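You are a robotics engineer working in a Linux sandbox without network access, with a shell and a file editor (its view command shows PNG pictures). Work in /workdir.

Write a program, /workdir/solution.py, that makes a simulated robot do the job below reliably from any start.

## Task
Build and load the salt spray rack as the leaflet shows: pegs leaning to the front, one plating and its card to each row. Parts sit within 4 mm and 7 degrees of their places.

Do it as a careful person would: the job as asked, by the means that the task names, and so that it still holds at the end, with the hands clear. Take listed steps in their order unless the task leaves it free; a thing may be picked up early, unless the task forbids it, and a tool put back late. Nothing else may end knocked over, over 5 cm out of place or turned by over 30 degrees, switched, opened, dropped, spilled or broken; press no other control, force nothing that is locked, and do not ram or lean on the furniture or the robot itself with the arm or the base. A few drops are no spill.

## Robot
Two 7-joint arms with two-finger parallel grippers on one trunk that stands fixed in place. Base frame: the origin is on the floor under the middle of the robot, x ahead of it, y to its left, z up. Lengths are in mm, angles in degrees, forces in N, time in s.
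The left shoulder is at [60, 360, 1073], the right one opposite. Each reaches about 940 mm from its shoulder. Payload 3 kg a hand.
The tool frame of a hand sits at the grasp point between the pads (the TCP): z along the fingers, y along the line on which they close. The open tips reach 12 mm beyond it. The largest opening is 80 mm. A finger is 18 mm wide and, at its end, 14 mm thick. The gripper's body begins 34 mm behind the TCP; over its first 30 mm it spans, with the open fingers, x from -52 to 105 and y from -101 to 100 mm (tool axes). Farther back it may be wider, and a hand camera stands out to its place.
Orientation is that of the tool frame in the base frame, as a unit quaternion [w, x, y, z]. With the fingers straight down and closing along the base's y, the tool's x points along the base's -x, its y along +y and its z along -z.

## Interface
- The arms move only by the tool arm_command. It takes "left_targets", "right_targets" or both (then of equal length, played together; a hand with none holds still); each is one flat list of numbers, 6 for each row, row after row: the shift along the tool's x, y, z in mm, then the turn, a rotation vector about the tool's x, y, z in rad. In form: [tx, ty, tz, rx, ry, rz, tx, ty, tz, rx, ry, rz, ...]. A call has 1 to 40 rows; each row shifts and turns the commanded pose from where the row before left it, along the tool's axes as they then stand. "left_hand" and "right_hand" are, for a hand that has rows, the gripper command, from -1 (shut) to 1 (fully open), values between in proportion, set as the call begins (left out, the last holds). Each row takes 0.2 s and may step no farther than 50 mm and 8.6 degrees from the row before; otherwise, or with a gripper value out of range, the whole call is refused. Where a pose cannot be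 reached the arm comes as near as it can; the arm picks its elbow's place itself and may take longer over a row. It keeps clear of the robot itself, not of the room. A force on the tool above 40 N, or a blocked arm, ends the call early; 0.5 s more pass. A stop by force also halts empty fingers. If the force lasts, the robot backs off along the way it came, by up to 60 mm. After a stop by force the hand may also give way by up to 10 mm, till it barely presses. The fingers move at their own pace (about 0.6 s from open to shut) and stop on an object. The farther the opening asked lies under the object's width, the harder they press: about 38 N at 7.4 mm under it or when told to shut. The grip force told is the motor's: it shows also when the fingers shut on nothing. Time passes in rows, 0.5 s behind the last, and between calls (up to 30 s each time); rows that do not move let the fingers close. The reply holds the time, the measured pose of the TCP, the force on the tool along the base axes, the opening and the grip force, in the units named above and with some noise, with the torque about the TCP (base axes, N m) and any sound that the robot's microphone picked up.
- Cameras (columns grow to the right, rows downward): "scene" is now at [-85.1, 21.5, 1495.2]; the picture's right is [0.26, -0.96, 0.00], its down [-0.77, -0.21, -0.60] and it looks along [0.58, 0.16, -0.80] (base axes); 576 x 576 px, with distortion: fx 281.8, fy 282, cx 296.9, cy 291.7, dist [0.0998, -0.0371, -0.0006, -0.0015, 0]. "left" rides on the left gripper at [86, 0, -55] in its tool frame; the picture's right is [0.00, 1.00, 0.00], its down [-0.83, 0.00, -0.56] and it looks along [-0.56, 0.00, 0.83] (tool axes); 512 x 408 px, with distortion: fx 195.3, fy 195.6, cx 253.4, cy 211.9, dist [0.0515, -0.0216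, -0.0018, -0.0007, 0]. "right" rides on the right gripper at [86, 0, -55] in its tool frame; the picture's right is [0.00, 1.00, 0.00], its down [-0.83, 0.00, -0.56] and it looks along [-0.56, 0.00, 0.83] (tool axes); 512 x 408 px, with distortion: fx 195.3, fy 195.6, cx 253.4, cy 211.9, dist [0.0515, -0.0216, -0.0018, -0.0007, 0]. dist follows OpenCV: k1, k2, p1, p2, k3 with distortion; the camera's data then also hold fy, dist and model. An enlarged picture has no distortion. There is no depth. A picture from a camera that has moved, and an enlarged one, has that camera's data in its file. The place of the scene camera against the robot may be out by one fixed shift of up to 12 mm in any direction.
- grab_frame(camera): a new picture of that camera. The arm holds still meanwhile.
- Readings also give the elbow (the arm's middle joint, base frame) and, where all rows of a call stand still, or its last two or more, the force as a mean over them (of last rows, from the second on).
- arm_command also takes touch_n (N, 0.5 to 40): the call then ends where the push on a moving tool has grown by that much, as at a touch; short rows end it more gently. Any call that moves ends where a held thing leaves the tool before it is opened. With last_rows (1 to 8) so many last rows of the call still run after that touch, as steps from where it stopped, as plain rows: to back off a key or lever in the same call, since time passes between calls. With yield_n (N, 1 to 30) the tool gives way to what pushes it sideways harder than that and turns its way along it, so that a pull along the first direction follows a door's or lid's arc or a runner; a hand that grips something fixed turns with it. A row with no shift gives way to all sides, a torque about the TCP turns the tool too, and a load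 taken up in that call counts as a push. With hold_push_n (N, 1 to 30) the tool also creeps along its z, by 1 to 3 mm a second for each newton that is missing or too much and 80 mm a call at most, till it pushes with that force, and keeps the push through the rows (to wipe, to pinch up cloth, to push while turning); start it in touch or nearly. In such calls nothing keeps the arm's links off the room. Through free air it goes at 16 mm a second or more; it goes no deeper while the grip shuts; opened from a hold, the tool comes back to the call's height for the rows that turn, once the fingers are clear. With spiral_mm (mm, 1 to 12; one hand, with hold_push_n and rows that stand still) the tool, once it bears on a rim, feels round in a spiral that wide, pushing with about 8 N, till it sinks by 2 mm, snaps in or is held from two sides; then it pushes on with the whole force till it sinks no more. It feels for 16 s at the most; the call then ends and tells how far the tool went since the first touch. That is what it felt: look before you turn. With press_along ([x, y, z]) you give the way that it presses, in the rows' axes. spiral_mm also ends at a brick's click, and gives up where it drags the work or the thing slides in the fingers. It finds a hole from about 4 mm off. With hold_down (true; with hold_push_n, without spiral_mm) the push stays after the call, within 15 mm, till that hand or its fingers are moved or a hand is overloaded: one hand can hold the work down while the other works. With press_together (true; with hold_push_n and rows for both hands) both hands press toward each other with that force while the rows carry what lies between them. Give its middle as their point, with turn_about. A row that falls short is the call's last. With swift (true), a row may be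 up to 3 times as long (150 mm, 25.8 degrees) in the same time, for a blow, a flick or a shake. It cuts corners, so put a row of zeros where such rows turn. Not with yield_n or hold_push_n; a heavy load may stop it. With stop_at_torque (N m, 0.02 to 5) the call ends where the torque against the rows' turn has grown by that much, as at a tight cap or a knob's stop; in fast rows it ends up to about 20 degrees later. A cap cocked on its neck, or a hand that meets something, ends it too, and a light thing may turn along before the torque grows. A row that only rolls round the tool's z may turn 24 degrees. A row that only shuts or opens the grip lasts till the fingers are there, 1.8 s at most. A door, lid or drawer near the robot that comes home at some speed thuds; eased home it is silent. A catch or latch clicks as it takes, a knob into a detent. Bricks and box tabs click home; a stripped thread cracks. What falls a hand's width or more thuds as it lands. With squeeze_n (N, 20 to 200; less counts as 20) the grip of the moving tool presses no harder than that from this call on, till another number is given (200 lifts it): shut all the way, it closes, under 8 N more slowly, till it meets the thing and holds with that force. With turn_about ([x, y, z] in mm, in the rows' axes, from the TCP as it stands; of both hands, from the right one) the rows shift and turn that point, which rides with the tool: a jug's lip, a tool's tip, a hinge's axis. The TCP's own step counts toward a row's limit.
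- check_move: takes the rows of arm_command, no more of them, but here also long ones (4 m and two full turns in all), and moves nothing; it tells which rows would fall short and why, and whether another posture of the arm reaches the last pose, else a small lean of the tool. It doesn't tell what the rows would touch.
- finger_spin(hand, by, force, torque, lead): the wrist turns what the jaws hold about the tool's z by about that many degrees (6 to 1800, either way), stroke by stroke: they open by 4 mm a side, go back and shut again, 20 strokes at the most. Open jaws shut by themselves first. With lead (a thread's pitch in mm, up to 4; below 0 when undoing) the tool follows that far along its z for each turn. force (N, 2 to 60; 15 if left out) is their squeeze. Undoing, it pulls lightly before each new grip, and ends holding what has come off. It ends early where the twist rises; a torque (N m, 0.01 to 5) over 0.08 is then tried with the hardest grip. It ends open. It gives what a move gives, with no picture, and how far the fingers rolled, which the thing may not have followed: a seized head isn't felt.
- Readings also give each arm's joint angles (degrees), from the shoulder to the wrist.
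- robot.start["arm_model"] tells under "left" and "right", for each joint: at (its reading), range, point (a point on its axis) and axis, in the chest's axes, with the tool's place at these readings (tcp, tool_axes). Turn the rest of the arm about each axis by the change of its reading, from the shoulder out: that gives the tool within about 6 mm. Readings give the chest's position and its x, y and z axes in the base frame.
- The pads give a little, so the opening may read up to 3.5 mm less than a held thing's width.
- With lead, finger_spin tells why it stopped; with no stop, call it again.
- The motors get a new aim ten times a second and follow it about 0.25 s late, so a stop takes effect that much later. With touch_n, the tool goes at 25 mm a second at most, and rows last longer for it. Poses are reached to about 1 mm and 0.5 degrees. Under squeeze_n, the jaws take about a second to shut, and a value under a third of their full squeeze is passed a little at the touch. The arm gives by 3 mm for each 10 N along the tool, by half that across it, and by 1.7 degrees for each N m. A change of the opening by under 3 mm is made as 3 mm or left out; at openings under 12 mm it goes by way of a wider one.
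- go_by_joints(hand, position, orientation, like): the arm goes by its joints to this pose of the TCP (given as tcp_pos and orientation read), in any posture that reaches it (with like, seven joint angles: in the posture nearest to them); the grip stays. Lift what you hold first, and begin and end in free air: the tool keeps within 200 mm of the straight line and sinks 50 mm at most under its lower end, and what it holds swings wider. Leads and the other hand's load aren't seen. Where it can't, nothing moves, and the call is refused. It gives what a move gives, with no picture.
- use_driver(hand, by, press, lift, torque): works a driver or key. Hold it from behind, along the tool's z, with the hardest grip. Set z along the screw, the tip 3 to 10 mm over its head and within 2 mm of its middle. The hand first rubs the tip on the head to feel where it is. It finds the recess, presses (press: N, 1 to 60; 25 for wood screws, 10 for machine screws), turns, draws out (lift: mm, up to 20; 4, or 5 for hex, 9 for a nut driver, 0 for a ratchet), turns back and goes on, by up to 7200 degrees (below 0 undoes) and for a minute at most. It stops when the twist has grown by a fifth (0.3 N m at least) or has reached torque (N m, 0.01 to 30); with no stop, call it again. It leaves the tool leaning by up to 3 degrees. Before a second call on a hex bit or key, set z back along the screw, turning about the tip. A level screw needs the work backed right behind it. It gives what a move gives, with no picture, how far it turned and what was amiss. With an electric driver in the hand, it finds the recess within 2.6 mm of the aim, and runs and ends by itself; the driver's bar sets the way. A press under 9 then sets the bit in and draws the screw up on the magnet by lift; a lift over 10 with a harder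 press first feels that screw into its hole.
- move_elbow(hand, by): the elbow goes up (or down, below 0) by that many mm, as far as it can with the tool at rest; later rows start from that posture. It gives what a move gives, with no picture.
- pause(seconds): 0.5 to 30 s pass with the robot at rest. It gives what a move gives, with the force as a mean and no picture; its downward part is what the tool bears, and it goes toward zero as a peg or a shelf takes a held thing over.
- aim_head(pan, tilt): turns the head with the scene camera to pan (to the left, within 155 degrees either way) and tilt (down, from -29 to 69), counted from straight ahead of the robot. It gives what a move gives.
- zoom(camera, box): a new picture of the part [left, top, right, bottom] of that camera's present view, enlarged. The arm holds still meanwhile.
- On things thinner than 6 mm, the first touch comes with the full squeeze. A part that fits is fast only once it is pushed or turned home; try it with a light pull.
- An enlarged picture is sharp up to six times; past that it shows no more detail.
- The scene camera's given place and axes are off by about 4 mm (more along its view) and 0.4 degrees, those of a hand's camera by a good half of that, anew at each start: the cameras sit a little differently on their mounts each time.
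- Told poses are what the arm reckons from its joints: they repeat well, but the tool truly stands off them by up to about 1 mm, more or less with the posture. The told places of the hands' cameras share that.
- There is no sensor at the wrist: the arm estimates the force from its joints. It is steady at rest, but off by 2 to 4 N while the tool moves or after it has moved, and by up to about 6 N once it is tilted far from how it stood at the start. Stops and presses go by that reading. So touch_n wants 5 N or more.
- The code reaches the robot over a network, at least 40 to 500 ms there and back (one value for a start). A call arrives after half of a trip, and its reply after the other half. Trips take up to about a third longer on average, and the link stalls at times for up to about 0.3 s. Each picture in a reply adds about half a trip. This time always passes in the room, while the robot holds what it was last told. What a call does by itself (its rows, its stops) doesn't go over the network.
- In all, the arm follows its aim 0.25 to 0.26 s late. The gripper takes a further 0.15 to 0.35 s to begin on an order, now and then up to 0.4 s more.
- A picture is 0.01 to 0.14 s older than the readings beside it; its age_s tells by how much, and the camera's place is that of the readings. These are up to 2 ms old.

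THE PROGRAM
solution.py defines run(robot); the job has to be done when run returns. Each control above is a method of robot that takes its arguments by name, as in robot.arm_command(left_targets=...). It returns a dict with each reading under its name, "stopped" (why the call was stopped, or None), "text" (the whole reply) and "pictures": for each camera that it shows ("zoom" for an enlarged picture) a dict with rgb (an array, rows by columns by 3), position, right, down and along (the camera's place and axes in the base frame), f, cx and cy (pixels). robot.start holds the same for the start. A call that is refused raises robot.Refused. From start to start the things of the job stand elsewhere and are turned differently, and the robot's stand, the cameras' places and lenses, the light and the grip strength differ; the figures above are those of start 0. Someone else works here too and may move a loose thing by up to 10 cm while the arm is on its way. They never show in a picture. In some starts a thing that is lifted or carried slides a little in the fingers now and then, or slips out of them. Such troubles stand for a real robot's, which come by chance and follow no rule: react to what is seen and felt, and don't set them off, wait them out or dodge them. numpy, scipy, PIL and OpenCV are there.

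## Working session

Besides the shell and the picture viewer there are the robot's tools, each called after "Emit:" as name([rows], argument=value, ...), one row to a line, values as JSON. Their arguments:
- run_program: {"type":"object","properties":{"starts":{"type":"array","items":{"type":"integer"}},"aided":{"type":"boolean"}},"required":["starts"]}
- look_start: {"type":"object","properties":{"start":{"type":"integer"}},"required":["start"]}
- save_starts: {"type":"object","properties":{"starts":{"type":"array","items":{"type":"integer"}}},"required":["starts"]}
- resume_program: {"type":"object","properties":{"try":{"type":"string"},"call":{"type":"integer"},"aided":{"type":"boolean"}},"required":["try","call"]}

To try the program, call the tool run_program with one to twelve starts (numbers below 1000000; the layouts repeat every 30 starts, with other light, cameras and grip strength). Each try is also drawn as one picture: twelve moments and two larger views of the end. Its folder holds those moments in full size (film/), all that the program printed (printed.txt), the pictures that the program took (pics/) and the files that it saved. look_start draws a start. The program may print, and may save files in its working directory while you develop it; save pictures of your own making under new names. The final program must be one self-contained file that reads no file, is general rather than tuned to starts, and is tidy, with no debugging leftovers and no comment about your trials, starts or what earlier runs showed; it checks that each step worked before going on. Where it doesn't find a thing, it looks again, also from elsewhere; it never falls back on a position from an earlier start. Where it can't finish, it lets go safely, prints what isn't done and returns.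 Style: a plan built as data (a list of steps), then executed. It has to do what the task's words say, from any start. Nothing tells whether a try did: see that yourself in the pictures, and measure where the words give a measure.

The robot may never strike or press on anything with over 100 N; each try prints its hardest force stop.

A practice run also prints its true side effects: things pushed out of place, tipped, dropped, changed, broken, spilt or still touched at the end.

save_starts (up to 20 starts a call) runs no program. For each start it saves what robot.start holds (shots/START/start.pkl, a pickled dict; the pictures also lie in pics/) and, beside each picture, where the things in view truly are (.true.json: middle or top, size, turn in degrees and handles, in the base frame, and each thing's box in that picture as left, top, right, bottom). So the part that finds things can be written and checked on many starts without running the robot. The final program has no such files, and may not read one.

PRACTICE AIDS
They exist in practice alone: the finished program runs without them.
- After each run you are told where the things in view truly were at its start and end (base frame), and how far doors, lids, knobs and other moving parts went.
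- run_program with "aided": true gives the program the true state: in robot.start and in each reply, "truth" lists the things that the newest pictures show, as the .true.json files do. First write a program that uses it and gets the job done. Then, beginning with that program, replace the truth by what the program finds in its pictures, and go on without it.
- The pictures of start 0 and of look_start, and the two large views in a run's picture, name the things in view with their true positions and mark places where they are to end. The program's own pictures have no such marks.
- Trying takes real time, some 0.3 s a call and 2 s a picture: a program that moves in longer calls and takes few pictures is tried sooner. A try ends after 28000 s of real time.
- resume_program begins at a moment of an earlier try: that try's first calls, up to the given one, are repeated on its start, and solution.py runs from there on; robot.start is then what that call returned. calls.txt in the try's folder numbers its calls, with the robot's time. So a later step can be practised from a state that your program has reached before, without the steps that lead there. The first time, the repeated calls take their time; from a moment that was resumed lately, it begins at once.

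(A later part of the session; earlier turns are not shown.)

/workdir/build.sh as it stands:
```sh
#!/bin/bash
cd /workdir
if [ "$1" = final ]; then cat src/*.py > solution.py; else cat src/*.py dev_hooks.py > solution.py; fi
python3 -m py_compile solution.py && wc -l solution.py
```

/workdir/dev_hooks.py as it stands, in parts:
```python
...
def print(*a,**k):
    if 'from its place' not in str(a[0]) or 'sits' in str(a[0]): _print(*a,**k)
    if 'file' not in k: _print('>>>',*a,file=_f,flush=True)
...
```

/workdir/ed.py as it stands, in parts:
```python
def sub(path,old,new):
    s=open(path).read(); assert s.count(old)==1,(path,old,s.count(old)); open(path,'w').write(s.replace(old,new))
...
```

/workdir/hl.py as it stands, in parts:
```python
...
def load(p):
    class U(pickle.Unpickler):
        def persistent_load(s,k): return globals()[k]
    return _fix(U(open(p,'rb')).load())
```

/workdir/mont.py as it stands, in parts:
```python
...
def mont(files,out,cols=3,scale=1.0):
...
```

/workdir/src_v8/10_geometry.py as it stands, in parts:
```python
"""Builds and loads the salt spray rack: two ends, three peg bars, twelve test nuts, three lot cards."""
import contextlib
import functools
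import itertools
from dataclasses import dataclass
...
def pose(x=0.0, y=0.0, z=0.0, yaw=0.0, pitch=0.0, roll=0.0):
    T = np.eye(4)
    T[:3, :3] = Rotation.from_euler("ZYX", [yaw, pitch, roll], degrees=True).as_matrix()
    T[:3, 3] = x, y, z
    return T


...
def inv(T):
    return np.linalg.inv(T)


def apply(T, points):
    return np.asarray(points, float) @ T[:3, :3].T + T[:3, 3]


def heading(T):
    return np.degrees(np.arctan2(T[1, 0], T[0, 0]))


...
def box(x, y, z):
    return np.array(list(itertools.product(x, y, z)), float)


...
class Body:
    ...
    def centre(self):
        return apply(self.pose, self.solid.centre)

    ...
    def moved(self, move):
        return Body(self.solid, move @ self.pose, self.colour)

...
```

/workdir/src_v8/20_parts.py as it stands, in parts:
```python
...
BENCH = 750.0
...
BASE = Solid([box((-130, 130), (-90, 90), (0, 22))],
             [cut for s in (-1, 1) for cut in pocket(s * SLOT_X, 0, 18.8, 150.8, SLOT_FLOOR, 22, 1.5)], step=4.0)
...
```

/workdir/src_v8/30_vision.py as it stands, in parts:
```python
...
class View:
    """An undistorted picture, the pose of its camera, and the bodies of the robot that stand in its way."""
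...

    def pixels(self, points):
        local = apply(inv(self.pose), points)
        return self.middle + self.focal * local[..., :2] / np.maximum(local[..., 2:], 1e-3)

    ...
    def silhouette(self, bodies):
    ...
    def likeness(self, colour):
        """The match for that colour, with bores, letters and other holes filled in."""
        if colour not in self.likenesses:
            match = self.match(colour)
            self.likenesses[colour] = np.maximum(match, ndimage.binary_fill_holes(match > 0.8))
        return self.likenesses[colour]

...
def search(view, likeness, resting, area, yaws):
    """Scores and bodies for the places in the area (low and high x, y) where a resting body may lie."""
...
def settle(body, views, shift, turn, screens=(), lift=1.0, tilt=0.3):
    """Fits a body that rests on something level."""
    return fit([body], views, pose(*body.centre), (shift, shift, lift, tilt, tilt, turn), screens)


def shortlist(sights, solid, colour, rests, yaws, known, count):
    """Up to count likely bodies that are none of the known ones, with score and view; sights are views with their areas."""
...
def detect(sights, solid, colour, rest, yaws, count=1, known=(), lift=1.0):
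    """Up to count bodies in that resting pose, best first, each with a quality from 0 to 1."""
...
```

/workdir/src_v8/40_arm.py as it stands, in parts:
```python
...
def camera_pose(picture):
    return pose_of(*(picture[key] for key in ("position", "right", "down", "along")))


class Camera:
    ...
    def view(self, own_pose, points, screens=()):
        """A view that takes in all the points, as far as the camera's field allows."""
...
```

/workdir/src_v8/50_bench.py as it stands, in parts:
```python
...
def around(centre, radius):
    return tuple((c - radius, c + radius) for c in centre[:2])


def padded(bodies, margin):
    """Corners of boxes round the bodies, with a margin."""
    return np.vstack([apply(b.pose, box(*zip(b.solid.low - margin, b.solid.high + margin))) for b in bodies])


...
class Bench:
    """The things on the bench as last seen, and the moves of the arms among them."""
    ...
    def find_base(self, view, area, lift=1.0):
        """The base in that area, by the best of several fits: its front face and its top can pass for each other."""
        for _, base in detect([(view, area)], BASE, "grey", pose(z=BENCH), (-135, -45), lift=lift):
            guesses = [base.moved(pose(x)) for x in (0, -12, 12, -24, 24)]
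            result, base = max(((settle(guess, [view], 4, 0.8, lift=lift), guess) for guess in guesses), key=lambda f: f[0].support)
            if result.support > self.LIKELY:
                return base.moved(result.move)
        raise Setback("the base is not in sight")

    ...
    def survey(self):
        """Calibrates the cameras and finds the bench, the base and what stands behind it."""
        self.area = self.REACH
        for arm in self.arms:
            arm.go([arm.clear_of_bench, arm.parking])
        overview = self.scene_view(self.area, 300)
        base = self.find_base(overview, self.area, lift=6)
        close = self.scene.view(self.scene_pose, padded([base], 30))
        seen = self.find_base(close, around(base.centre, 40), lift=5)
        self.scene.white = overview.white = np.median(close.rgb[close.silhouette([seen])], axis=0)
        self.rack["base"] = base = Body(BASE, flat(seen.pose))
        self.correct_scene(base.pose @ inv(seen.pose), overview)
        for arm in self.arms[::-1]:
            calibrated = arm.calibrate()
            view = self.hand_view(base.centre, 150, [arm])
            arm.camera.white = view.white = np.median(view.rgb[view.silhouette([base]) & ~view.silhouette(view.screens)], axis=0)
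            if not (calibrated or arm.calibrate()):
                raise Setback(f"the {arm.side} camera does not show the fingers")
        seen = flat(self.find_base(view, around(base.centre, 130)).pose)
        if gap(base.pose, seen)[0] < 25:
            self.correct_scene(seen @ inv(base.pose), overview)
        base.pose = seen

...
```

```bash
cd /workdir && ls runs/049_start143/pics runs/049_start148/pics | head -50; cat runs/049_start143/calls.txt | tr '\n' ';'; cat mont.py; cat off_base.py; cat devlib.py | head -60
```

```text
runs/049_start143/pics:
000_left.json
000_left.png
000_right.json
000_right.png
000_scene.json
000_scene.png
004_zoom.json
004_zoom.png
006_scene.json
006_scene.png
009_zoom.json
009_zoom.png
010_zoom.json
010_zoom.png
013_scene.json
013_scene.png
016_zoom.json
016_zoom.png
019_scene.json
019_scene.png
022_zoom.json
022_zoom.png

runs/049_start148/pics:
000_left.json
000_left.png
000_right.json
000_right.png
000_scene.json
000_scene.png
004_zoom.json
004_zoom.png
005_zoom.json
005_zoom.png
008_scene.json
008_scene.png
011_zoom.json
011_zoom.png
012_zoom.json
012_zoom.png
015_scene.json
015_scene.png
018_zoom.json
018_zoom.png
019_zoom.json
019_zoom.png
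022_zoom.json
022_zoom.png
030_zoom.json
1 5.2 s arm_command;2 8.2 s arm_command;3 8.2 s zoom;4 10.2 s aim_head;5 10.3 s grab_frame;6 11.7 s arm_command;7 13.1 s arm_command;8 13.2 s zoom;9 14.1 s zoom;10 15.6 s aim_head;11 15.7 s grab_frame;12 17.1 s arm_command;13 18.5 s arm_command;14 18.6 s zoom;15 21.0 s aim_head;16 21.1 s grab_frame;17 22.5 s arm_command;18 23.9 s arm_command;19 24.0 s zoom;import sys,cv2,numpy as np
def mont(files,out,cols=3,scale=1.0):
    ims=[cv2.imread(f) if isinstance(f,str) else f for f in files]
    ims=[cv2.resize(i,None,fx=scale,fy=scale,interpolation=cv2.INTER_AREA if scale<1 else cv2.INTER_CUBIC) for i in ims]
    h=max(i.shape[0] for i in ims); w=max(i.shape[1] for i in ims)
    rows=(len(ims)+cols-1)//cols
    M=np.zeros((rows*h,cols*w,3),np.uint8)
    for k,i in enumerate(ims):
        M[k//cols*h:k//cols*h+i.shape[0],k%cols*w:k%cols*w+i.shape[1]]=i
        if isinstance(files[k],str): cv2.putText(M,files[k].split('/')[-1][:-4],(k%cols*w+3,k//cols*h+14),0,0.45,(0,255,255),1)
    cv2.imwrite(out,M)
if __name__=='__main__':
    mont(sys.argv[4:],sys.argv[1],int(sys.argv[2]),float(sys.argv[3]))
# offline check of recovery planning: off4.py kind starts...
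import sys,time,pickle
__name__='x'
exec(open('w6.py').read())
exec(''.join(open(f).read() for f in sorted(glob.glob('src/[456]*.py'))))
class Fake:
    Refused=KeyError
    def __init__(s,n): s.start=pickle.load(open(f'shots/{n}/start.pkl','rb'))
Arm.can_reach=lambda s,st:True
Bench.call_on=lambda s,a:None
_c=cheapest; last=[0]
def cheapest(o,e,c,**k):
    r=_c(o,e,c,**k)
    if c==10 and r: last[0]=r[0][0]
    return r
def make(s):
    base,leaf,wall,red,blue,stand=world(s); j=Job(Fake(s)); b=j.bench
    b.fixtures=dict(leaflet=leaf,wall=wall,stand=stand); b.rack['base']=Body(BASE,base); b.area=W[s]['area']
    b.bare=np.ones([len(a) for a in b.grid()],bool); b.clutter=~b.bare; b.bare[[0,-1]]=False; b.bare[:,[0,-1]]=False; b.bare[:,b.grid()[1]>base[1,3]+430]=False
    nuts=[T for n,T in W[s]['things'] if 'nut' in n]
    c=np.mean([T[:3,3] for T in nuts],0); yaw=heading(nuts[0])+90; T=pose(*c[:2],750,yaw)@pose(18.75,0); b.fixtures['tray']=Body(TRAY,T,'white')
    for n,P in W[s]['things']:
        if 'end' in n: b.loose.append(Part(END,P,'white',ENDS))
        if 'bar' in n: b.loose.append(Part(BAR,P,'white',BARS))
        if 'nut' in n: b.loose.append(Part(NUT,P,n.split()[0],NUTS))
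    for x,y in ((75,50),(75,-50),(-25,0),(-75,0)): b.loose.append(Part(NUT,T@pose(x,y,3,30),'black',NUTS))
    for col,x in (('red',-50),('green',0),('blue',50)): b.loose.append(Part(CARD,stand.pose@pose(x,0,5),col,CARDS))
    return j,b
import numpy as np, json, time
from scipy.spatial.transform import Rotation as Rot
def quat_R(q): return Rot.from_quat([q[1],q[2],q[3],q[0]]).as_matrix()
def rz(a): return Rot.from_euler('z',a,degrees=True).as_matrix()
def ry(a): return Rot.from_euler('y',a,degrees=True).as_matrix()
def rx(a): return Rot.from_euler('x',a,degrees=True).as_matrix()
DOWN=np.diag([-1.,1,-1])
def tool(yaw=0,pitch=0,roll=0): return rz(yaw)@DOWN@ry(pitch)@rx(roll)
class Dev:
    def __init__(s,robot):
        s.robot=robot; s.r=robot.start; s.mount={}; s.intr={}
        for h in('left','right','scene'):
            p=robot.start['pictures'].get(h)
            if p is None: continue
            s.intr[h]=p
        s.verbose=False
    def pose(s,h): return np.array(s.r[h+'_tcp_pos'],float),quat_R(s.r[h+'_orientation'])
    def move(s,h,pos,R=None,step=45,turn=8,**kw):
        p0,R0=s.pose(h); R=R0 if R is None else R; pos=np.array(pos,float)
        rv=Rot.from_matrix(R0.T@R).as_rotvec()
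        n=int(max(1,np.ceil(np.linalg.norm(pos-p0)/step),np.ceil(np.degrees(np.linalg.norm(rv))/turn)))
        rows=[];Rc=R0
        for i in range(n):
            rows+=list(Rc.T@(pos-p0)/n)+list(rv/n); Rc=Rc@Rot.from_rotvec(rv/n).as_matrix()
        s.r=s.robot.arm_command(**{h+'_targets':[float(x) for x in rows]},**kw)
        p1,R1=s.pose(h)
        if s.verbose: print('move',h,pos.round(1),'err',(p1-pos).round(1),np.degrees(Rot.from_matrix(R.T@R1).as_rotvec()).round(2),s.r['stopped'],s.r[h+'_joint angles'],s.r['time'])
        return s.r
    def grip(s,h,w,**kw):
        s.r=s.robot.arm_command(**{h+'_targets':[0]*6,h+'_hand':w/40-1},**kw); print('grip',w,s.r[h+'_width'],s.r[h+'_gripper_force'],s.r['time'])
    def look(s,h,T,R,d,ang=34,side=0):
        dirn=ry(-ang)@np.array([0,0,1.]); 
        c=np.array(T)-R@dirn*d
        return s.move(h,c-R@np.array([86,side,-55.]),R)
    def zoom(s,h,T,k,tag=''):
        i=s.intr[h]
        if h=='scene': c=i['position']; Rc=np.array([i['right'],i['down'],i['along']]).T
        else:
            p,R=s.pose(h); c=p+R@np.array([86,0,-55.]); Rc=R@np.array([[0,1,0],[-.826,0,-.563],[-.563,0,.826]]).T
        d=Rc.T@(np.array(T)-c); x=d[:2]/d[2]; r=x@x; x=x*(1+i['dist'][0]*r+i['dist'][1]*r*r)
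        u,v=i['cx']+i['f']*x[0],i['cy']+i['f']*x[1]
        H,W=i['rgb'].shape[:2]; w,hh=W/k/2,H/k/2
        u=np.clip(u,w,W-w); v=np.clip(v,hh,H-hh)
        r=s.robot.zoom(camera=h,box=[float(u-w),float(v-hh),float(u+w),float(v+hh)])
        z=r['pictures']['zoom']
        return z
```

```bash
cd /workdir && python3 mont.py m.png 3 0.8 runs/049_start143/pics/{004,009,010}_zoom.png runs/049_start148/pics/{004,005,012}_zoom.png; cat runs/049_start143/pics/004_zoom.json; echo; cat runs/049_start143/pics/000_scene.json; ls shots | wc -l; cat off3.py
```

```text
{"position": [-95.2, 12.5, 1483.1], "right": [0.1775, -0.9841, 0.0001], "down": [-0.8718, -0.1573, -0.4638], "along": [0.4565, 0.0823, -0.8859], "f": 296.1, "cx": 295.4, "cy": 291.2, "age_s": 0.106}
{"position": [-95.1, 12.4, 1483.1], "right": [0.1779, -0.984, 0.0], "down": [-0.8718, -0.1576, -0.4638], "along": [0.4564, 0.0825, -0.8859], "f": 280.4, "cx": 296.9, "cy": 291.7, "fy": 280.6, "dist": [0.0998, -0.0371, -0.0006, -0.0015, 0], "model": "radial", "age_s": 0.113}90
# offline planner check on modelled layouts
import sys,time,pickle
__name__='x'
exec(open('w6.py').read())
exec(''.join(open(f).read() for f in sorted(glob.glob('src/[456]*.py'))))
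class Fake:
    Refused=KeyError
    def __init__(s,n): s.start=pickle.load(open(f'shots/{n}/start.pkl','rb'))
Arm.can_reach=lambda s,st:True
Bench.call_on=lambda s,a:None
for s in map(int,sys.argv[1:]):
    base,leaf,wall,red,blue,stand=world(s); j=Job(Fake(s)); b=j.bench
    b.fixtures=dict(leaflet=leaf,wall=wall,stand=stand); b.rack['base']=Body(BASE,base); b.area=W[s]['area']; b.bare=np.ones([len(a) for a in b.grid()],bool); b.clutter=~b.bare; b.bare[[0,-1]]=False; b.bare[:,[0,-1]]=False; b.bare[:,b.grid()[1]>base[1,3]+400]=False
    nuts=[T for n,T in W[s]['things'] if 'nut' in n]; gold=[T for n,T in W[s]['things'] if 'gold' in n]; sil=[T for n,T in W[s]['things'] if 'silver' in n]
    c=np.mean([T[:3,3] for T in nuts],0); yaw=heading(nuts[0])+90; T=pose(*c[:2],750,yaw)@pose(18.75,0); b.fixtures['tray']=Body(TRAY,T,'white')
    for n,P in W[s]['things']:
        if 'end' in n: b.loose.append(Part(END,P@pose(yaw=0),'white',ENDS))
        if 'bar' in n: b.loose.append(Part(BAR,P,'white',BARS))
        if 'nut' in n: b.loose.append(Part(NUT,P,n.split()[0],NUTS))
    for x,y in ((75,50),(75,-50),(-25,0),(-75,0)): b.loose.append(Part(NUT,T@pose(x,y,3,30),'black',NUTS))
    for col,x in (('red',-50),('green',0),('blue',50)): b.loose.append(Part(CARD,stand.pose@pose(x,0,5),col,CARDS))
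    out=[]; t0=time.time(); _c=cheapest; last=[0]
    def cheapest(o,e,c):
        r=_c(o,e,c)
        if c>1: last[0]=r[0][0]
        return r
    for step in PLAN:
        if step.kind is not CARDS:
            b.loose.remove([p for p in b.loose if p.kind is step.kind and p.colour==step.colour][0]); b.rack[step.name]=Part(step.kind.solid,j.goal(step),step.colour,step.kind); continue
        parts=[p for p in b.loose if p.kind is step.kind and p.colour==step.colour]; note=''
        if step.kind is CARDS:
            group=[stand]+[p for p in b.loose if p.kind is CARDS]; j.stand_home=stand.pose if j.stand_home is None else j.stand_home
            m=j.planner.stand_shift(parts[0],group,j.stand_home,5)
            if m is not None:
                for g in group: g.pose=m@g.pose
                note='S%.0f,%.0f,%.0f'%(*(stand.pose-j.stand_home)[:2,3],heading(stand.pose)-heading(j.stand_home))
        ch=j.planner.to_seat(parts,j.goal(step))
        if ch:
            a,tk,put=ch; b.loose.remove(tk.part); out.append(f'{a.side[0]}{last[0]:.0f}({tk.cramp:.0f},{put.cramp:.0f})'+('L' if tk.grasp.width>32 else '')+(f't{tilt(tk.tool):.0f}' if tilt(tk.tool)>20 else '')+note)
        else: b.loose.remove(parts[0]); out.append(f'X{last[0]:.0f}'+note)
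        b.rack[step.name]=Part(step.kind.solid,j.goal(step),step.colour,step.kind)
    cheapest=_c
    print(s,*out,'%.0fs'%(time.time()-t0),flush=True)
```

View /workdir/m.png

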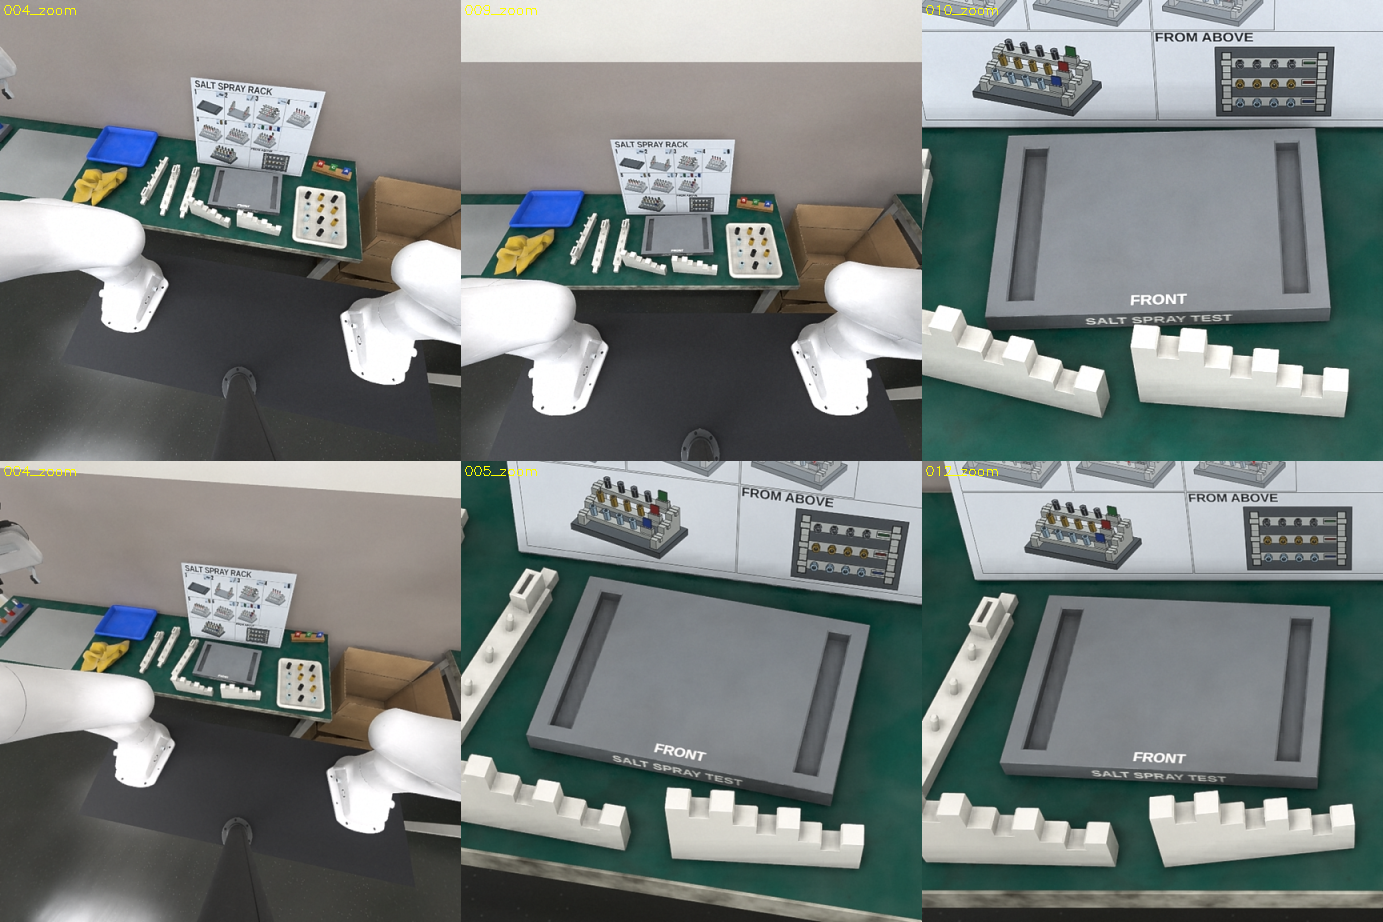

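```bash
cd /workdir && cat > b1.py <<'E'
import glob,json,cv2,re,pickle,numpy as np
exec(''.join(open(f).read() for f in sorted(glob.glob('src/[12345]*.py'))))
W=pickle.load(open('worlds.pkl','rb')) if False else None
bases={}
for d in sorted(glob.glob('shots/*')):
    n=int(d.split('/')[1]); f=glob.glob(d+'/**/*scene*.true.json',recursive=True)
    if not f: continue
    t=json.load(open(f[0])); t=t if isinstance(t,list) else t.get('things',t)
    for x in t:
        if 'base' in x['name']: bases[n%30]=(x['centre'],x['yaw'])
pickle.dump(bases,open('bases.pkl','wb'))
rows=[];seen=set()
for f in sorted(glob.glob('runs/*/pics/000_scene.png'))+sorted(glob.glob('shots/*/**/*scene.png',recursive=True)):
    n=int(re.search(r'(?:start|shots/)(\d+)',f).group(1))
    if n in seen: continue
    j=json.load(open(f[:-4]+'.json')); im=cv2.imread(f)[...,::-1].astype(float)
    c,yaw=bases[n%30]; P=apply(pose(c[0],c[1],772,yaw),box(np.linspace(-80,80,9),np.linspace(-50,70,7),(0,)))
    L=apply(inv(camera_pose(j)),P); r=L[:,:2]/L[:,2:]; r2=(r**2).sum(1,keepdims=True)
    px=np.rint([j['cx'],j['cy']]+j['f']*r*(1+j['dist'][0]*r2+j['dist'][1]*r2**2)).astype(int)
    v=im[px[:,1],px[:,0]]; b=np.median(v,0)
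    if np.median(np.abs(v-b))>6 or b.mean()>190: continue
    seen.add(n); l=np.log((b+4)/(im.mean((0,1))+4)); a=np.log(b+4)
    rows.append((n,l.mean(),l[0]-l[2],l[1]-(l[0]+l[2])/2,*b,a[0]-a[2],a[1]-(a[0]+a[2])/2))
R=np.array(rows); np.set_printoptions(precision=2,suppress=True,linewidth=160)
print(len(R)); print(np.percentile(R,[0,2,10,50,90,98,100],axis=0)); print(R[np.isin(R[:,0],[143,148])])
E
python3 b1.py
```

```text
151
[[  0.    -0.34  -0.13  -0.02  70.    76.    74.    -0.21  -0.02]
 [  3.    -0.27  -0.12  -0.01  78.    82.    80.    -0.16  -0.01]
 [ 15.    -0.21  -0.11  -0.01  84.    89.    90.    -0.11  -0.01]
 [146.    -0.13  -0.09  -0.    98.   101.   101.    -0.04   0.01]
 [944.     0.01  -0.08   0.   111.   113.   115.     0.05   0.03]
 [956.     0.07  -0.07   0.   126.   127.   131.     0.08   0.04]
 [959.     0.17  -0.07   0.01 128.   135.   137.     0.15   0.05]]
[[143.     0.17  -0.08  -0.01 126.   131.   137.    -0.08  -0.  ]
 [148.     0.05  -0.08  -0.   101.   104.   107.    -0.06   0.  ]]
```

```bash
cd /workdir && cat > b2.py <<'E'
import glob,json,cv2,re,pickle,numpy as np,sys
exec(''.join(open(f).read() for f in sorted(glob.glob('src/[12345]*.py'))))
bases=pickle.load(open('bases.pkl','rb'))
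def load(f,white):
    j=json.load(open(f[:-4]+'.json')); j['rgb']=cv2.imread(f)[...,::-1]; return View(j,camera_pose(j),white)
np.set_printoptions(precision=2,suppress=True,linewidth=160)
ims=[]
for n,ks in ((143,('004','009','010')),(148,('004','005','012'))):
    d=f'runs/049_start{n}/pics/'; white=cv2.imread(d+'000_scene.png')[...,::-1].mean((0,1)); c,yaw=bases[n%30]
    for k in ks:
        v=load(d+k+'_zoom.png',white); true=Body(BASE,pose(c[0],c[1],750,yaw))
        area=Bench.REACH if v.focal<600 else around(c,40)
        L=shortlist([(v,area)],BASE,'grey',[pose(z=750)],(-135,-45),(),6)
        print(n,k,'rel',np.log((np.median(v.rgb[v.silhouette([true])],0)+4)/(white+4)),[(round(float(s),2),b.centre[:2].round().tolist(),round(heading(b.pose))) for s,b,_ in L])
        for q,b in detect([(v,area)],BASE,'grey',pose(z=750),(-135,-45),lift=5):
            print('   ',round(q,2),b.centre,[round(settle(b.moved(pose(x)),[v],4,0.8,lift=5).support,2) for x in (0,-12,12,-24,24)])
        ims.append(cv2.cvtColor((v.likeness('grey')*255).astype(np.uint8),cv2.COLOR_GRAY2BGR))
from mont import mont
mont(ims,'m.png',3,0.55)
E
python3 b2.py
```

```text
143 004 rel [0.23 0.26 0.3 ] [(0.47, [155.0, 250.0], -88), (0.4, [175.0, 255.0], -110), (0.38, [150.0, -140.0], -88), (0.33, [790.0, -280.0], -92)]
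    0.36 [157.6  254.7  764.31] [np.float64(0.2), np.float64(0.24), np.float64(0.23), np.float64(0.24), np.float64(0.19)]
143 009 rel [0.2  0.23 0.27] [(0.47, [160.0, 260.0], -88), (0.39, [175.0, 275.0], -110), (0.37, [155.0, -135.0], -88), (0.37, [790.0, -280.0], -92), (0.32, [470.0, 75.0], -92), (0.31, [775.0, -230.0], -128)]
    0.63 [463.42  76.12 763.28] [np.float64(0.96), np.float64(0.95), np.float64(0.93), np.float64(0.83), np.float64(0.9)]
143 010 rel [0.26 0.28 0.32] []
148 004 rel [0.22 0.26 0.31] [(0.47, [150.0, 260.0], -88), (0.42, [175.0, 265.0], -110), (0.33, [150.0, -75.0], -92), (0.31, [440.0, 145.0], -92)]
    0.61 [437.57 144.19 763.42] [np.float64(0.93), np.float64(0.93), np.float64(0.91), np.float64(0.83), np.float64(0.83)]
148 005 rel [0.23 0.27 0.32] [(0.3, [437.0, 145.0], -92)]
    0.51 [435.26 142.67 764.05] [np.float64(0.73), np.float64(0.73), np.float64(0.73), np.float64(0.56), np.float64(0.6)]
148 012 rel [0.23 0.27 0.32] [(0.31, [437.0, 145.0], -92)]
    0.52 [435.07 142.15 764.67] [np.float64(0.73), np.float64(0.74), np.float64(0.74), np.float64(0.57), np.float64(0.59)]
```

View /workdir/m.png

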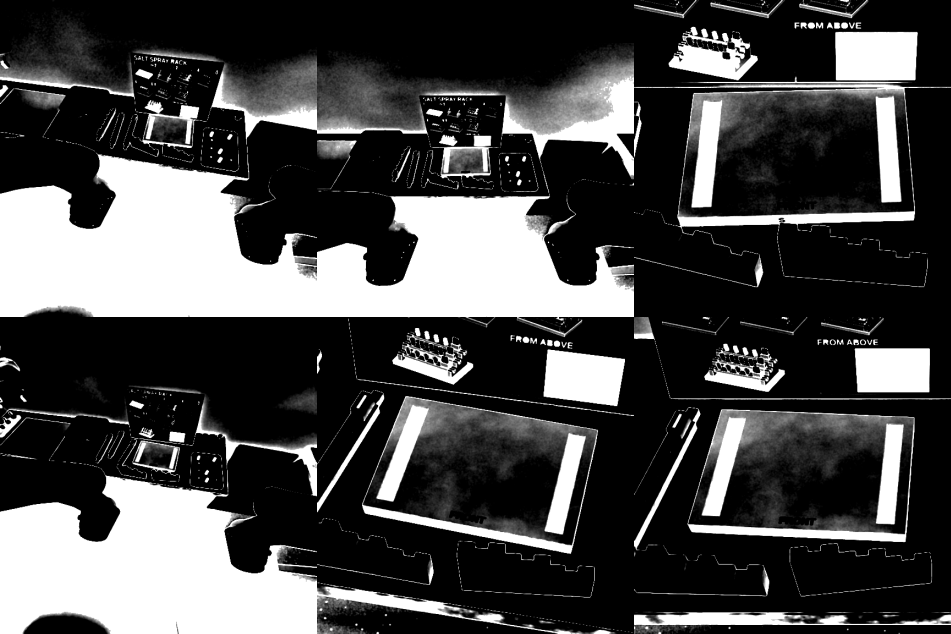

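```bash
cd /workdir && cat ed.py && python3 - <<'E'
exec(open('ed.py').read())
sub(G,"import contextlib\n","import contextlib\nimport copy\n")
sub(V,'''    def pixels(self, points):
        local = apply(inv(self.pose), points)
''','''    def darkened(self, factor):
        """The same view, with its colours judged against a grey that is brighter by that factor."""
        other = copy.copy(self)
        other.white, other.likenesses = factor * self.white, {}
        return other

    def pixels(self, points):
        local = apply(inv(self.pose), points)
''')
sub(B,'''        """The base in that area, by the best of several fits: its front face and its top can pass for each other."""
        for _, base in detect([(view, area)], BASE, "grey", pose(z=BENCH), (-135, -45), lift=lift):
''','''        """The base in that area, in whatever light, by the best of several fits: its front face and its top can pass for each other."""
        sights = [(view.darkened(factor), area) for factor in (0.7, 0.95, 1.3, 1.75)]
        for _, base in detect(sights, BASE, "grey", pose(z=BENCH), (-135, -45), lift=lift):
''')
E
cat > b3.py <<'E'
import glob,json,cv2,re,pickle,numpy as np,sys,time
from multiprocessing import Pool
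exec(''.join(open(f).read() for f in sorted(glob.glob('src/[12345]*.py'))))
bases=pickle.load(open('bases.pkl','rb')); cv2.setNumThreads(1)
def load(f,white):
    j=json.load(open(f[:-4]+'.json')); j['rgb']=cv2.imread(f)[...,::-1]; return View(j,camera_pose(j),white)
np.set_printoptions(precision=2,suppress=True,linewidth=160)
def one(d):
    n=int(d.split('start')[1]); zs=sorted(glob.glob(d+'/pics/*_zoom.png'))[:2]
    if len(zs)<2 or not zs[0].endswith('004_zoom.png'): return None
    white=cv2.imread(d+'/pics/000_scene.png')[...,::-1].mean((0,1)); c,yaw=bases[n%30]; true=Body(BASE,pose(c[0],c[1],750,yaw)); out=[n]
    for gain in (1,0.7,1.5):
      for k,f in enumerate(zs):
        v=load(f,white*gain)
        if k and v.focal<600: out+= [0,0]; continue
        if gain==1 and k==0: out+=list((lambda l:(l.mean(),l[0]-l[2],l[1]-(l[0]+l[2])/2))(np.log((np.median(v.rgb[v.silhouette([true])],0)+4)/(white+4))))
        t=time.time()
        try: b=Bench.find_base(Bench,v,around(c,40) if k else Bench.REACH,5 if k else 6); e=np.linalg.norm(b.centre-true.centre)
        except Setback: e=999
        out+=[e,time.time()-t]
    return out
ds={int(d.split('start')[1]):d for d in sorted(glob.glob('runs/*_start*')) if 24<=int(d[5:8])<=40 or int(d[5:8])>=49}
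with Pool(4) as p: R=np.array([r for r in p.map(one,ds.values()) if r])
print(len(R)); print(np.percentile(R,[0,10,50,90,100],axis=0)); print(R[(R[:,4::2]>25).any(1)])
E
nproc; OMP_NUM_THREADS=1 OPENBLAS_NUM_THREADS=1 timeout 570 python3 b3.py
```

```text
def sub(path,old,new):
    s=open(path).read(); assert s.count(old)==1,(path,old,s.count(old)); open(path,'w').write(s.replace(old,new))
def cut(path,a,b,new):
    s=open(path).read(); i=s.index(a); j=s.index(b,i); open(path,'w').write(s[:i]+new+s[j:])
G,P,PL,V,A,B,J=('src/'+n for n in ('10_geometry.py','20_parts.py','25_plan.py','30_vision.py','40_arm.py','50_bench.py','60_job.py'))
2
69
[[  1.    -0.18  -0.12  -0.01   0.96   0.84   0.     0.     0.96   0.81   0.     0.     0.96   0.86   0.     0.  ]
 [ 37.4   -0.05  -0.1   -0.01   7.33   1.42   4.56   0.44   6.58   1.11   4.56   0.43   7.33   0.97   4.55   0.43]
 [127.     0.11  -0.09  -0.    12.4    1.96  11.41   0.93  12.23   1.89  11.41   0.92  12.4    2.03  11.41   0.91]
 [210.2    0.2   -0.08  -0.    19.68   2.14  16.16   1.02  18.69   2.09  16.12   1.    17.96   2.2   16.13   0.99]
 [217.     0.26  -0.07   0.    63.95   2.48  22.68   1.14  30.39   2.39  22.68   1.29  30.39   2.38  22.68   1.07]]
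[[ 54.     0.05  -0.09  -0.    30.39   1.92  14.44   0.9   30.39   1.89  14.44   0.96  30.39   1.9   13.26   0.87]
 [138.     0.15  -0.08  -0.    63.95   2.04  15.79   0.91  16.84   1.8   15.74   0.94  13.87   2.04  15.79   0.96]
 [151.     0.21  -0.08  -0.    47.23   0.9    7.35   0.4    8.96   0.81   7.35   0.41  10.66   0.91   7.27   0.41]]
```

```bash
cd /workdir && cat > b4.py <<'E'
exec(open('b3.py').read().split('def one')[0])
ims=[]
for n in (54,138,151):
    d=sorted(glob.glob(f'runs/*_start{n}'))[-1]; white=cv2.imread(d+'/pics/000_scene.png')[...,::-1].mean((0,1)); c,yaw=bases[n%30]
    v=load(d+'/pics/004_zoom.png',white); sights=[(v.darkened(f),Bench.REACH) for f in (0.7,0.95,1.3,1.75)]
    print(n,c,yaw)
    for s,b,w in shortlist(sights,BASE,'grey',[pose(z=750)],(-135,-45),(),6):
        r=settle(b,[v],max(2.5,BASE.size/70),350/BASE.size,(),6)
        print('  ',round(float(s),2),round(float(w.white[0]/white[0]),2),b.centre,round(heading(b.pose)),'->',round(r.support,2),b.moved(r.move).centre)
    b=Bench.find_base(Bench,v,Bench.REACH,6); print('   final',b.centre,heading(b.pose))
E
python3 b4.py
```

```text
54 [530.0, 157.0, 761.0] -89.0
   0.81 0.95 [535. 160. 761.] -88 -> 0.91 [538.26 158.92 757.73]
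   0.52 1.75 [ 525. -145.  761.] -135 -> 0.36 [ 523.28 -145.76  757.84]
   0.5 0.95 [560. 170. 761.] -66 -> 0.48 [557.05 173.11 759.17]
   0.47 1.75 [ 485. -165.  761.] -92 -> 0.68 [ 480.21 -165.87  755.79]
   0.45 0.95 [ 880. -155.  761.] -92 -> 0.32 [ 881.08 -149.79  762.53]
   0.43 1.75 [ 245. -545.  761.] -95 -> 0.28 [ 245.42 -545.74  761.16]
   final [559.81 159.53 755.67] -88.8801480765526
138 [551.0, 182.0, 761.0] -85.0
   0.56 1.75 [ 240. -550.  761.] -92 -> 0.29 [ 242.32 -546.28  759.19]
   0.53 1.75 [ 530. -140.  761.] -128 -> 0.33 [ 528.19 -142.06  757.56]
   0.51 1.3 [495. 170. 761.] -88 -> 0.63 [492.4  168.57 761.78]
   0.51 1.75 [ 525. -140.  761.] -55 -> 0.38 [ 529.25 -134.47  763.7 ]
   0.5 1.75 [ 245. -550.  761.] -70 -> 0.21 [ 239.61 -554.11  759.27]
   0.45 0.95 [ 895. -200.  761.] -92 -> 0.29 [ 896.06 -195.07  761.44]
   final [488.59 168.02 761.  ] -85.49711861962123
151 [599.0, 284.0, 761.0] -85.0
   0.54 1.75 [540. 290. 761.] -88 -> 0.71 [534.86 287.3  762.89]
   0.5 1.75 [560. -65. 761.] -131 -> 0.36 [560.36 -65.52 762.18]
   0.49 1.75 [575. -50. 761.] -52 -> 0.37 [571.26 -48.95 755.09]
   0.42 0.7 [295.  30. 761.] -88 -> 0.22 [297.88  24.35 766.21]
   0.42 1.75 [205. 525. 761.] -84 -> 0.31 [204.5  523.63 759.39]
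   0.41 0.7 [340. 830. 761.] -113 -> 0.27 [341.77 833.97 766.42]
   final [551.98 288.06 762.84] -86.19096717374
```

```bash
cd /workdir && cat > b5.py <<'E'
exec(open('b3.py').read().split('def one')[0])
ims=[]
for n in (138,151):
    d=sorted(glob.glob(f'runs/*_start{n}'))[-1]; white=cv2.imread(d+'/pics/000_scene.png')[...,::-1].mean((0,1)); c,yaw=bases[n%30]
    v=load(d+'/pics/004_zoom.png',white); u=v.pixels(np.array(c)).astype(int); s=np.s_[u[1]-70:u[1]+60,u[0]-80:u[0]+80]
    ims.append(v.rgb[s][...,::-1].astype(np.uint8))
    for f in (0.7,0.95,1.3,1.75): ims.append(cv2.cvtColor((v.darkened(f).likeness('grey')[s]*255).astype(np.uint8),cv2.COLOR_GRAY2BGR))
from mont import mont
mont(ims,'m.png',5,1.6)
E
python3 b5.py
```

```text
(no output)
```

View /workdir/m.png

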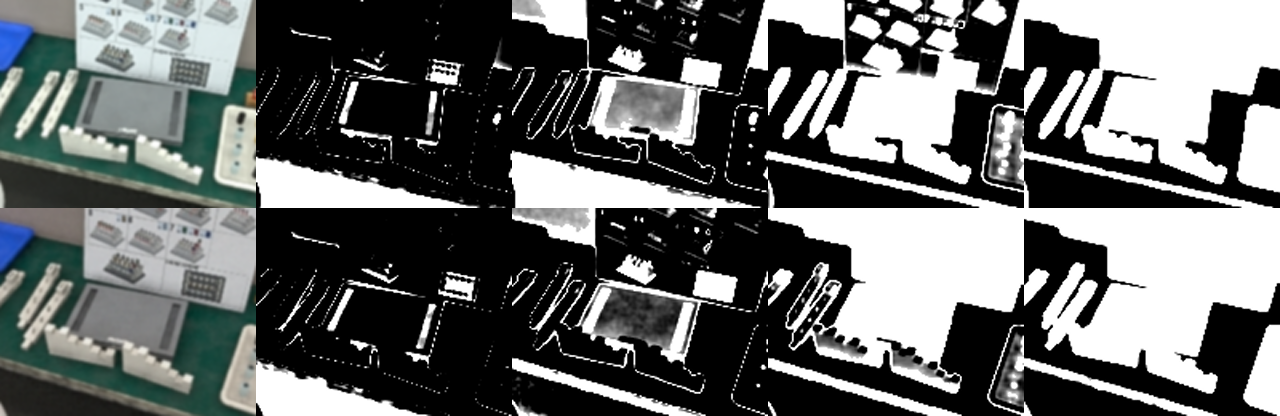

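```bash
cd /workdir && python3 - <<'E'
exec(open('ed.py').read())
sub(B,"for factor in (0.7, 0.95, 1.3, 1.75)]","for factor in np.geomspace(0.75, 1.7, 8)]")
sub(B,'''        close = self.scene.view(self.scene_pose, padded([base], 30))
        seen = self.find_base(close, around(base.centre, 40), lift=5)
''','''        close = self.scene.view(self.scene_pose, padded([base], 50))
        seen = self.find_base(close, around(base.centre, 70), lift=5)
''')
E
sed -i 's/for gain in (1,0.7,1.5)/for gain in (1,0.85,1.24)/; s/around(c,40)/around(c,70)/; s/Pool(4)/Pool(2)/' b3.py
OMP_NUM_THREADS=1 OPENBLAS_NUM_THREADS=1 timeout 570 python3 b3.py
```

```text
69
[[  1.    -0.18  -0.12  -0.01   0.96   1.2    0.     0.     0.96   1.18   0.     0.     0.96   1.23   0.     0.  ]
 [ 37.4   -0.05  -0.1   -0.01   6.58   1.25   4.54   0.53   6.58   1.24   4.54   0.53   7.33   1.29   4.54   0.52]
 [127.     0.11  -0.09  -0.    12.23   1.36  11.41   0.56  12.23   1.34  11.41   0.57  12.23   1.4   11.41   0.57]
 [210.2    0.2   -0.08  -0.    17.96   1.48  16.13   0.62  18.16   1.44  16.13   0.61  17.96   1.54  16.13   0.62]
 [217.     0.26  -0.07   0.    30.39   1.56  22.68   0.67  30.39   1.56  22.68   0.74  30.39   1.63  22.68   0.67]]
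[[54.    0.05 -0.09 -0.   30.39  1.25 14.44  0.5  30.39  1.26 14.44  0.53 30.39  1.27 14.44  0.53]]
```

```bash
cd /workdir && cat runs/049_start140/printed.txt | head -24 && python3 - <<'E'
L=[l.split() for l in open('runs/049_start140/calls.txt')]
t=0;out=[]
for n,tt,_,c in L:
    d=float(tt)-t;t=float(tt)
    if not 430<=int(n)<=700: continue
    k={'arm_command':'A','zoom':'z','check_move':'c','move_elbow':'E'}.get(c,c)
    if k=='c' and out and out[-1][-1]=='z': out.append('\n%s(%s):'%(n,tt))
    out.append(f'A{d:.1f}' if k=='A' else k)
print(' '.join(out))
E
```

```text
right end: 0.3 mm and 0.0 degrees from its place
left end: 0.6 mm and 0.3 degrees from its place
front bar: 0.7 mm and 0.2 degrees from its place
middle bar: 0.6 mm and 0.0 degrees from its place
back bar: 1.7 mm and 0.2 degrees from its place
black nut 1: 1.7 mm and 0.4 degrees from its place
black nut 2: 1.6 mm and 0.7 degrees from its place
black nut 3: 1.4 mm and 0.5 degrees from its place
black nut 4: 1.3 mm and 0.6 degrees from its place
gold nut 1: 1.4 mm and 0.2 degrees from its place
gold nut 2: 0.6 mm and 0.5 degrees from its place
gold nut 3: 1.3 mm and 0.5 degrees from its place
gold nut 4: 0.9 mm and 0.7 degrees from its place
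silver nut 1: 0.9 mm and 0.3 degrees from its place
silver nut 2: the part slipped out of the fingers
silver nut 2: 0.8 mm and 0.4 degrees from its place
silver nut 3: 0.5 mm and 0.5 degrees from its place
silver nut 4: 0.3 mm and 0.3 degrees from its place
green card: the part does not go home
green card: the part does not go home
green card: 1.8 mm and 1.9 degrees from its place
red card: 1.6 mm and 1.5 degrees from its place
blue card: the part does not go home
blue card: the part does not go home
A3.8 A1.5 A1.4 z 
434(713.5): c c A3.5 A1.3 z A4.1 z A1.6 A1.7 E c A3.7 z z A2.5 z z A2.9 A1.3 z z A3.1 A1.3 A2.5 c E c A1.8 z 
463(755.0): c A1.9 z z A2.5 z z A2.8 A1.3 z z A3.3 A1.4 A2.5 c c A5.9 z 
481(781.9): c A5.9 z z A2.8 z z A3.1 A1.8 A1.5 z 
492(800.3): c c A3.6 z A3.9 z A1.6 A1.7 c A3.8 z z A2.6 z z A3.2 A1.4 A1.5 z 
511(828.6): c c A3.7 z A4.0 z A1.9 A1.3 c A3.7 z z A2.8 z z A2.9 A1.3 z z A3.1 A1.3 A2.4 c c A4.7 z 
537(868.7): c A4.7 z z A2.7 z z A2.9 A1.5 z z A3.1 A1.4 A2.5 c c A3.5 z 
555(896.2): c A3.6 z z A2.7 z z A2.8 A1.5 z z A3.1 A1.5 A2.4 z 
570(920.9): c c A3.9 A3.6 A1.5 A1.5 c c A1.4 A1.9 z 
581(936.9): c c A3.7 z 
585(945.0): c c A3.6 A1.7 z A4.1 z A2.3 A1.2 z 
595(967.4): c c A1.9 A3.5 A1.5 A1.5 c c A1.8 A1.9 z 
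606(981.6): c c A3.7 z 
610(989.2): c c A3.8 A1.6 z A4.1 z A2.7 c c A3.9 A1.7 z 
623(1009.8): c A4.1 c c A6.4 A1.9 z 
630(1026.3): c E c A4.4 z E c A7.3 c E c A4.0 z 
643(1051.7): c c A2.8 A1.7 z A4.0 z A1.4 A1.9 A1.1 c c A5.2 A1.7 z 
658(1074.5): c c A6.0 z 
662(1084.6): c c A3.0 A1.6 z A4.5 z A1.3 A1.4 A1.7 A2.5 c c A3.9 A1.8 z 
678(1109.2): c c A4.9 z 
682(1117.5): c c A3.7 z 
686(1122.6): c c A4.9 z 
690(1131.3): c c A2.3 A1.7 z A4.2 z A1.3 A1.5 A1.9 A2.4
```

```bash
cd /workdir && python3 - <<'E'
import glob
from mont import mont
calls=[int(l.split()[0]) for l in open('runs/049_start140/calls.txt') if l.split()[3]=='zoom']
fs=sorted(glob.glob('runs/049_start140/pics/*_zoom.png'),key=lambda f:int(f.split('/')[-1].split('_')[0]))
print(len(calls),len(fs)); m=dict(zip(calls,fs))
sel=[c for c in calls if 438<=c<=456]+[c for c in calls if 514<=c<=532]
print(sel); mont([m[c] for c in sel],'m.png',4,0.7)
E
```

```text
280 280
[438, 440, 446, 447, 449, 450, 453, 454, 514, 516, 521, 522, 524, 525, 528, 529]
```

View /workdir/m.png

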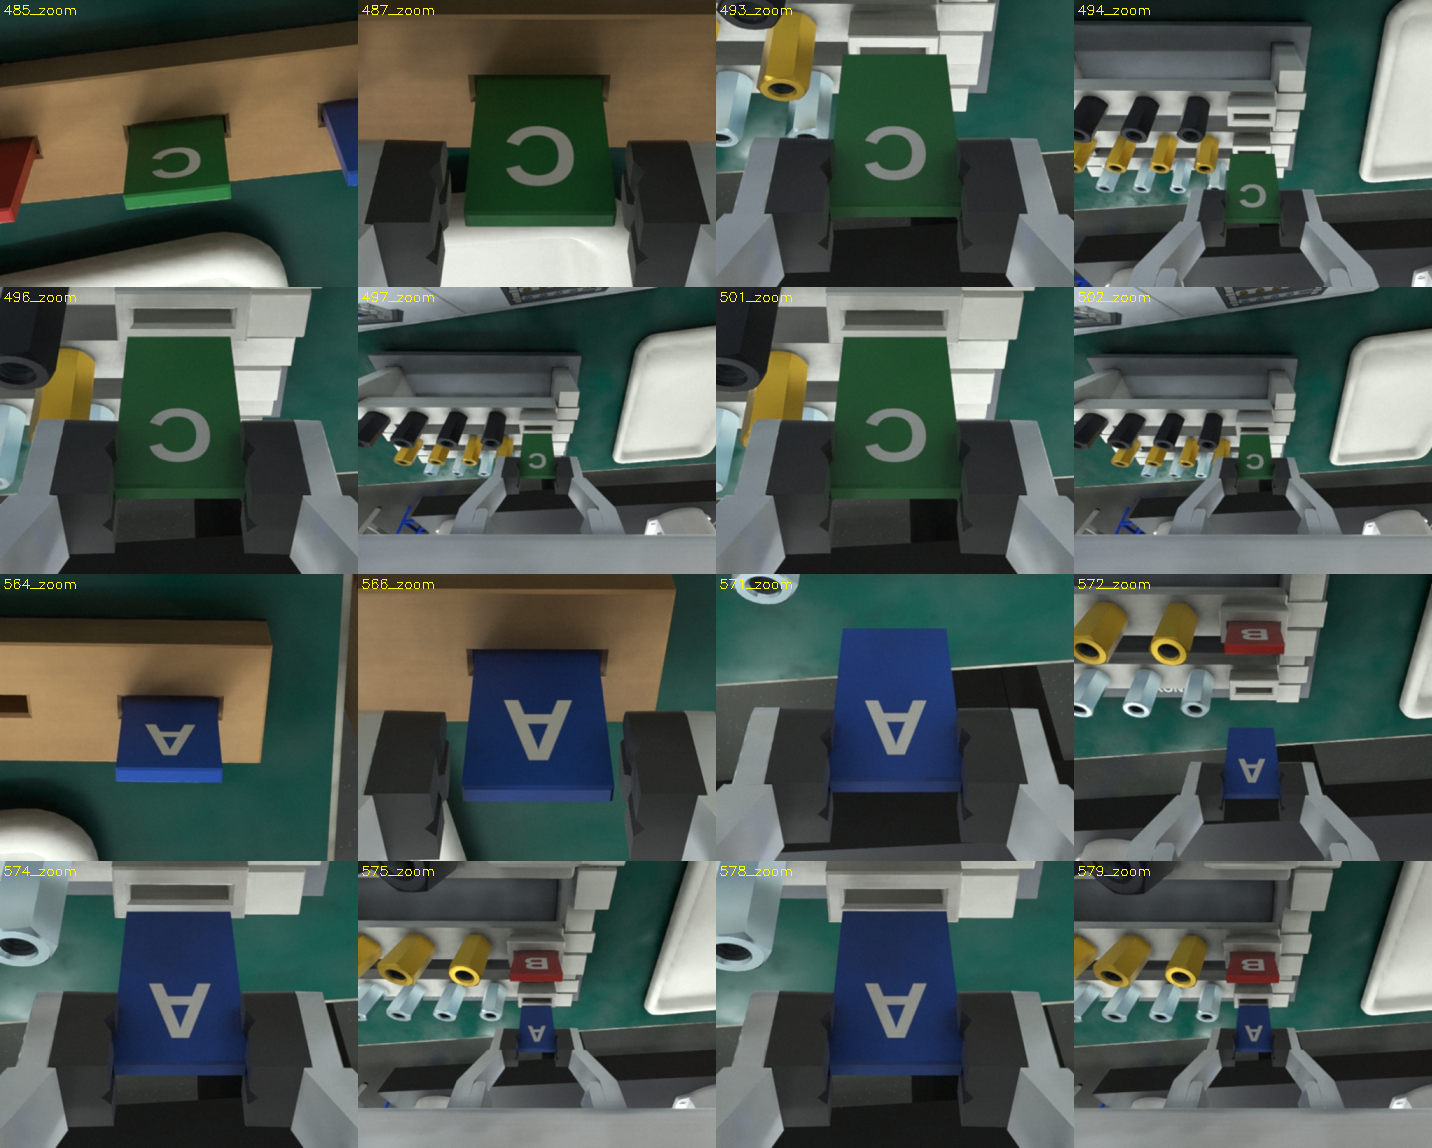

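```bash
cd /workdir && ./build.sh && cat lg.sh
```

```text
1973 solution.py
#!/bin/bash
# lg.sh run from to : compact log
sed -n "$2,$3p" runs/$1/log.txt | grep -v -E "check_hold|  colour|/grip " | sed -E 's/ q \[[^]]*\]//; s/ err \[[^]]*\]//; s/ F \[[^]]*\]//; s/  +/ /g; s/stopped in row/STOP/; s/; the command.*//' | cut -c1-${4:-170}
```

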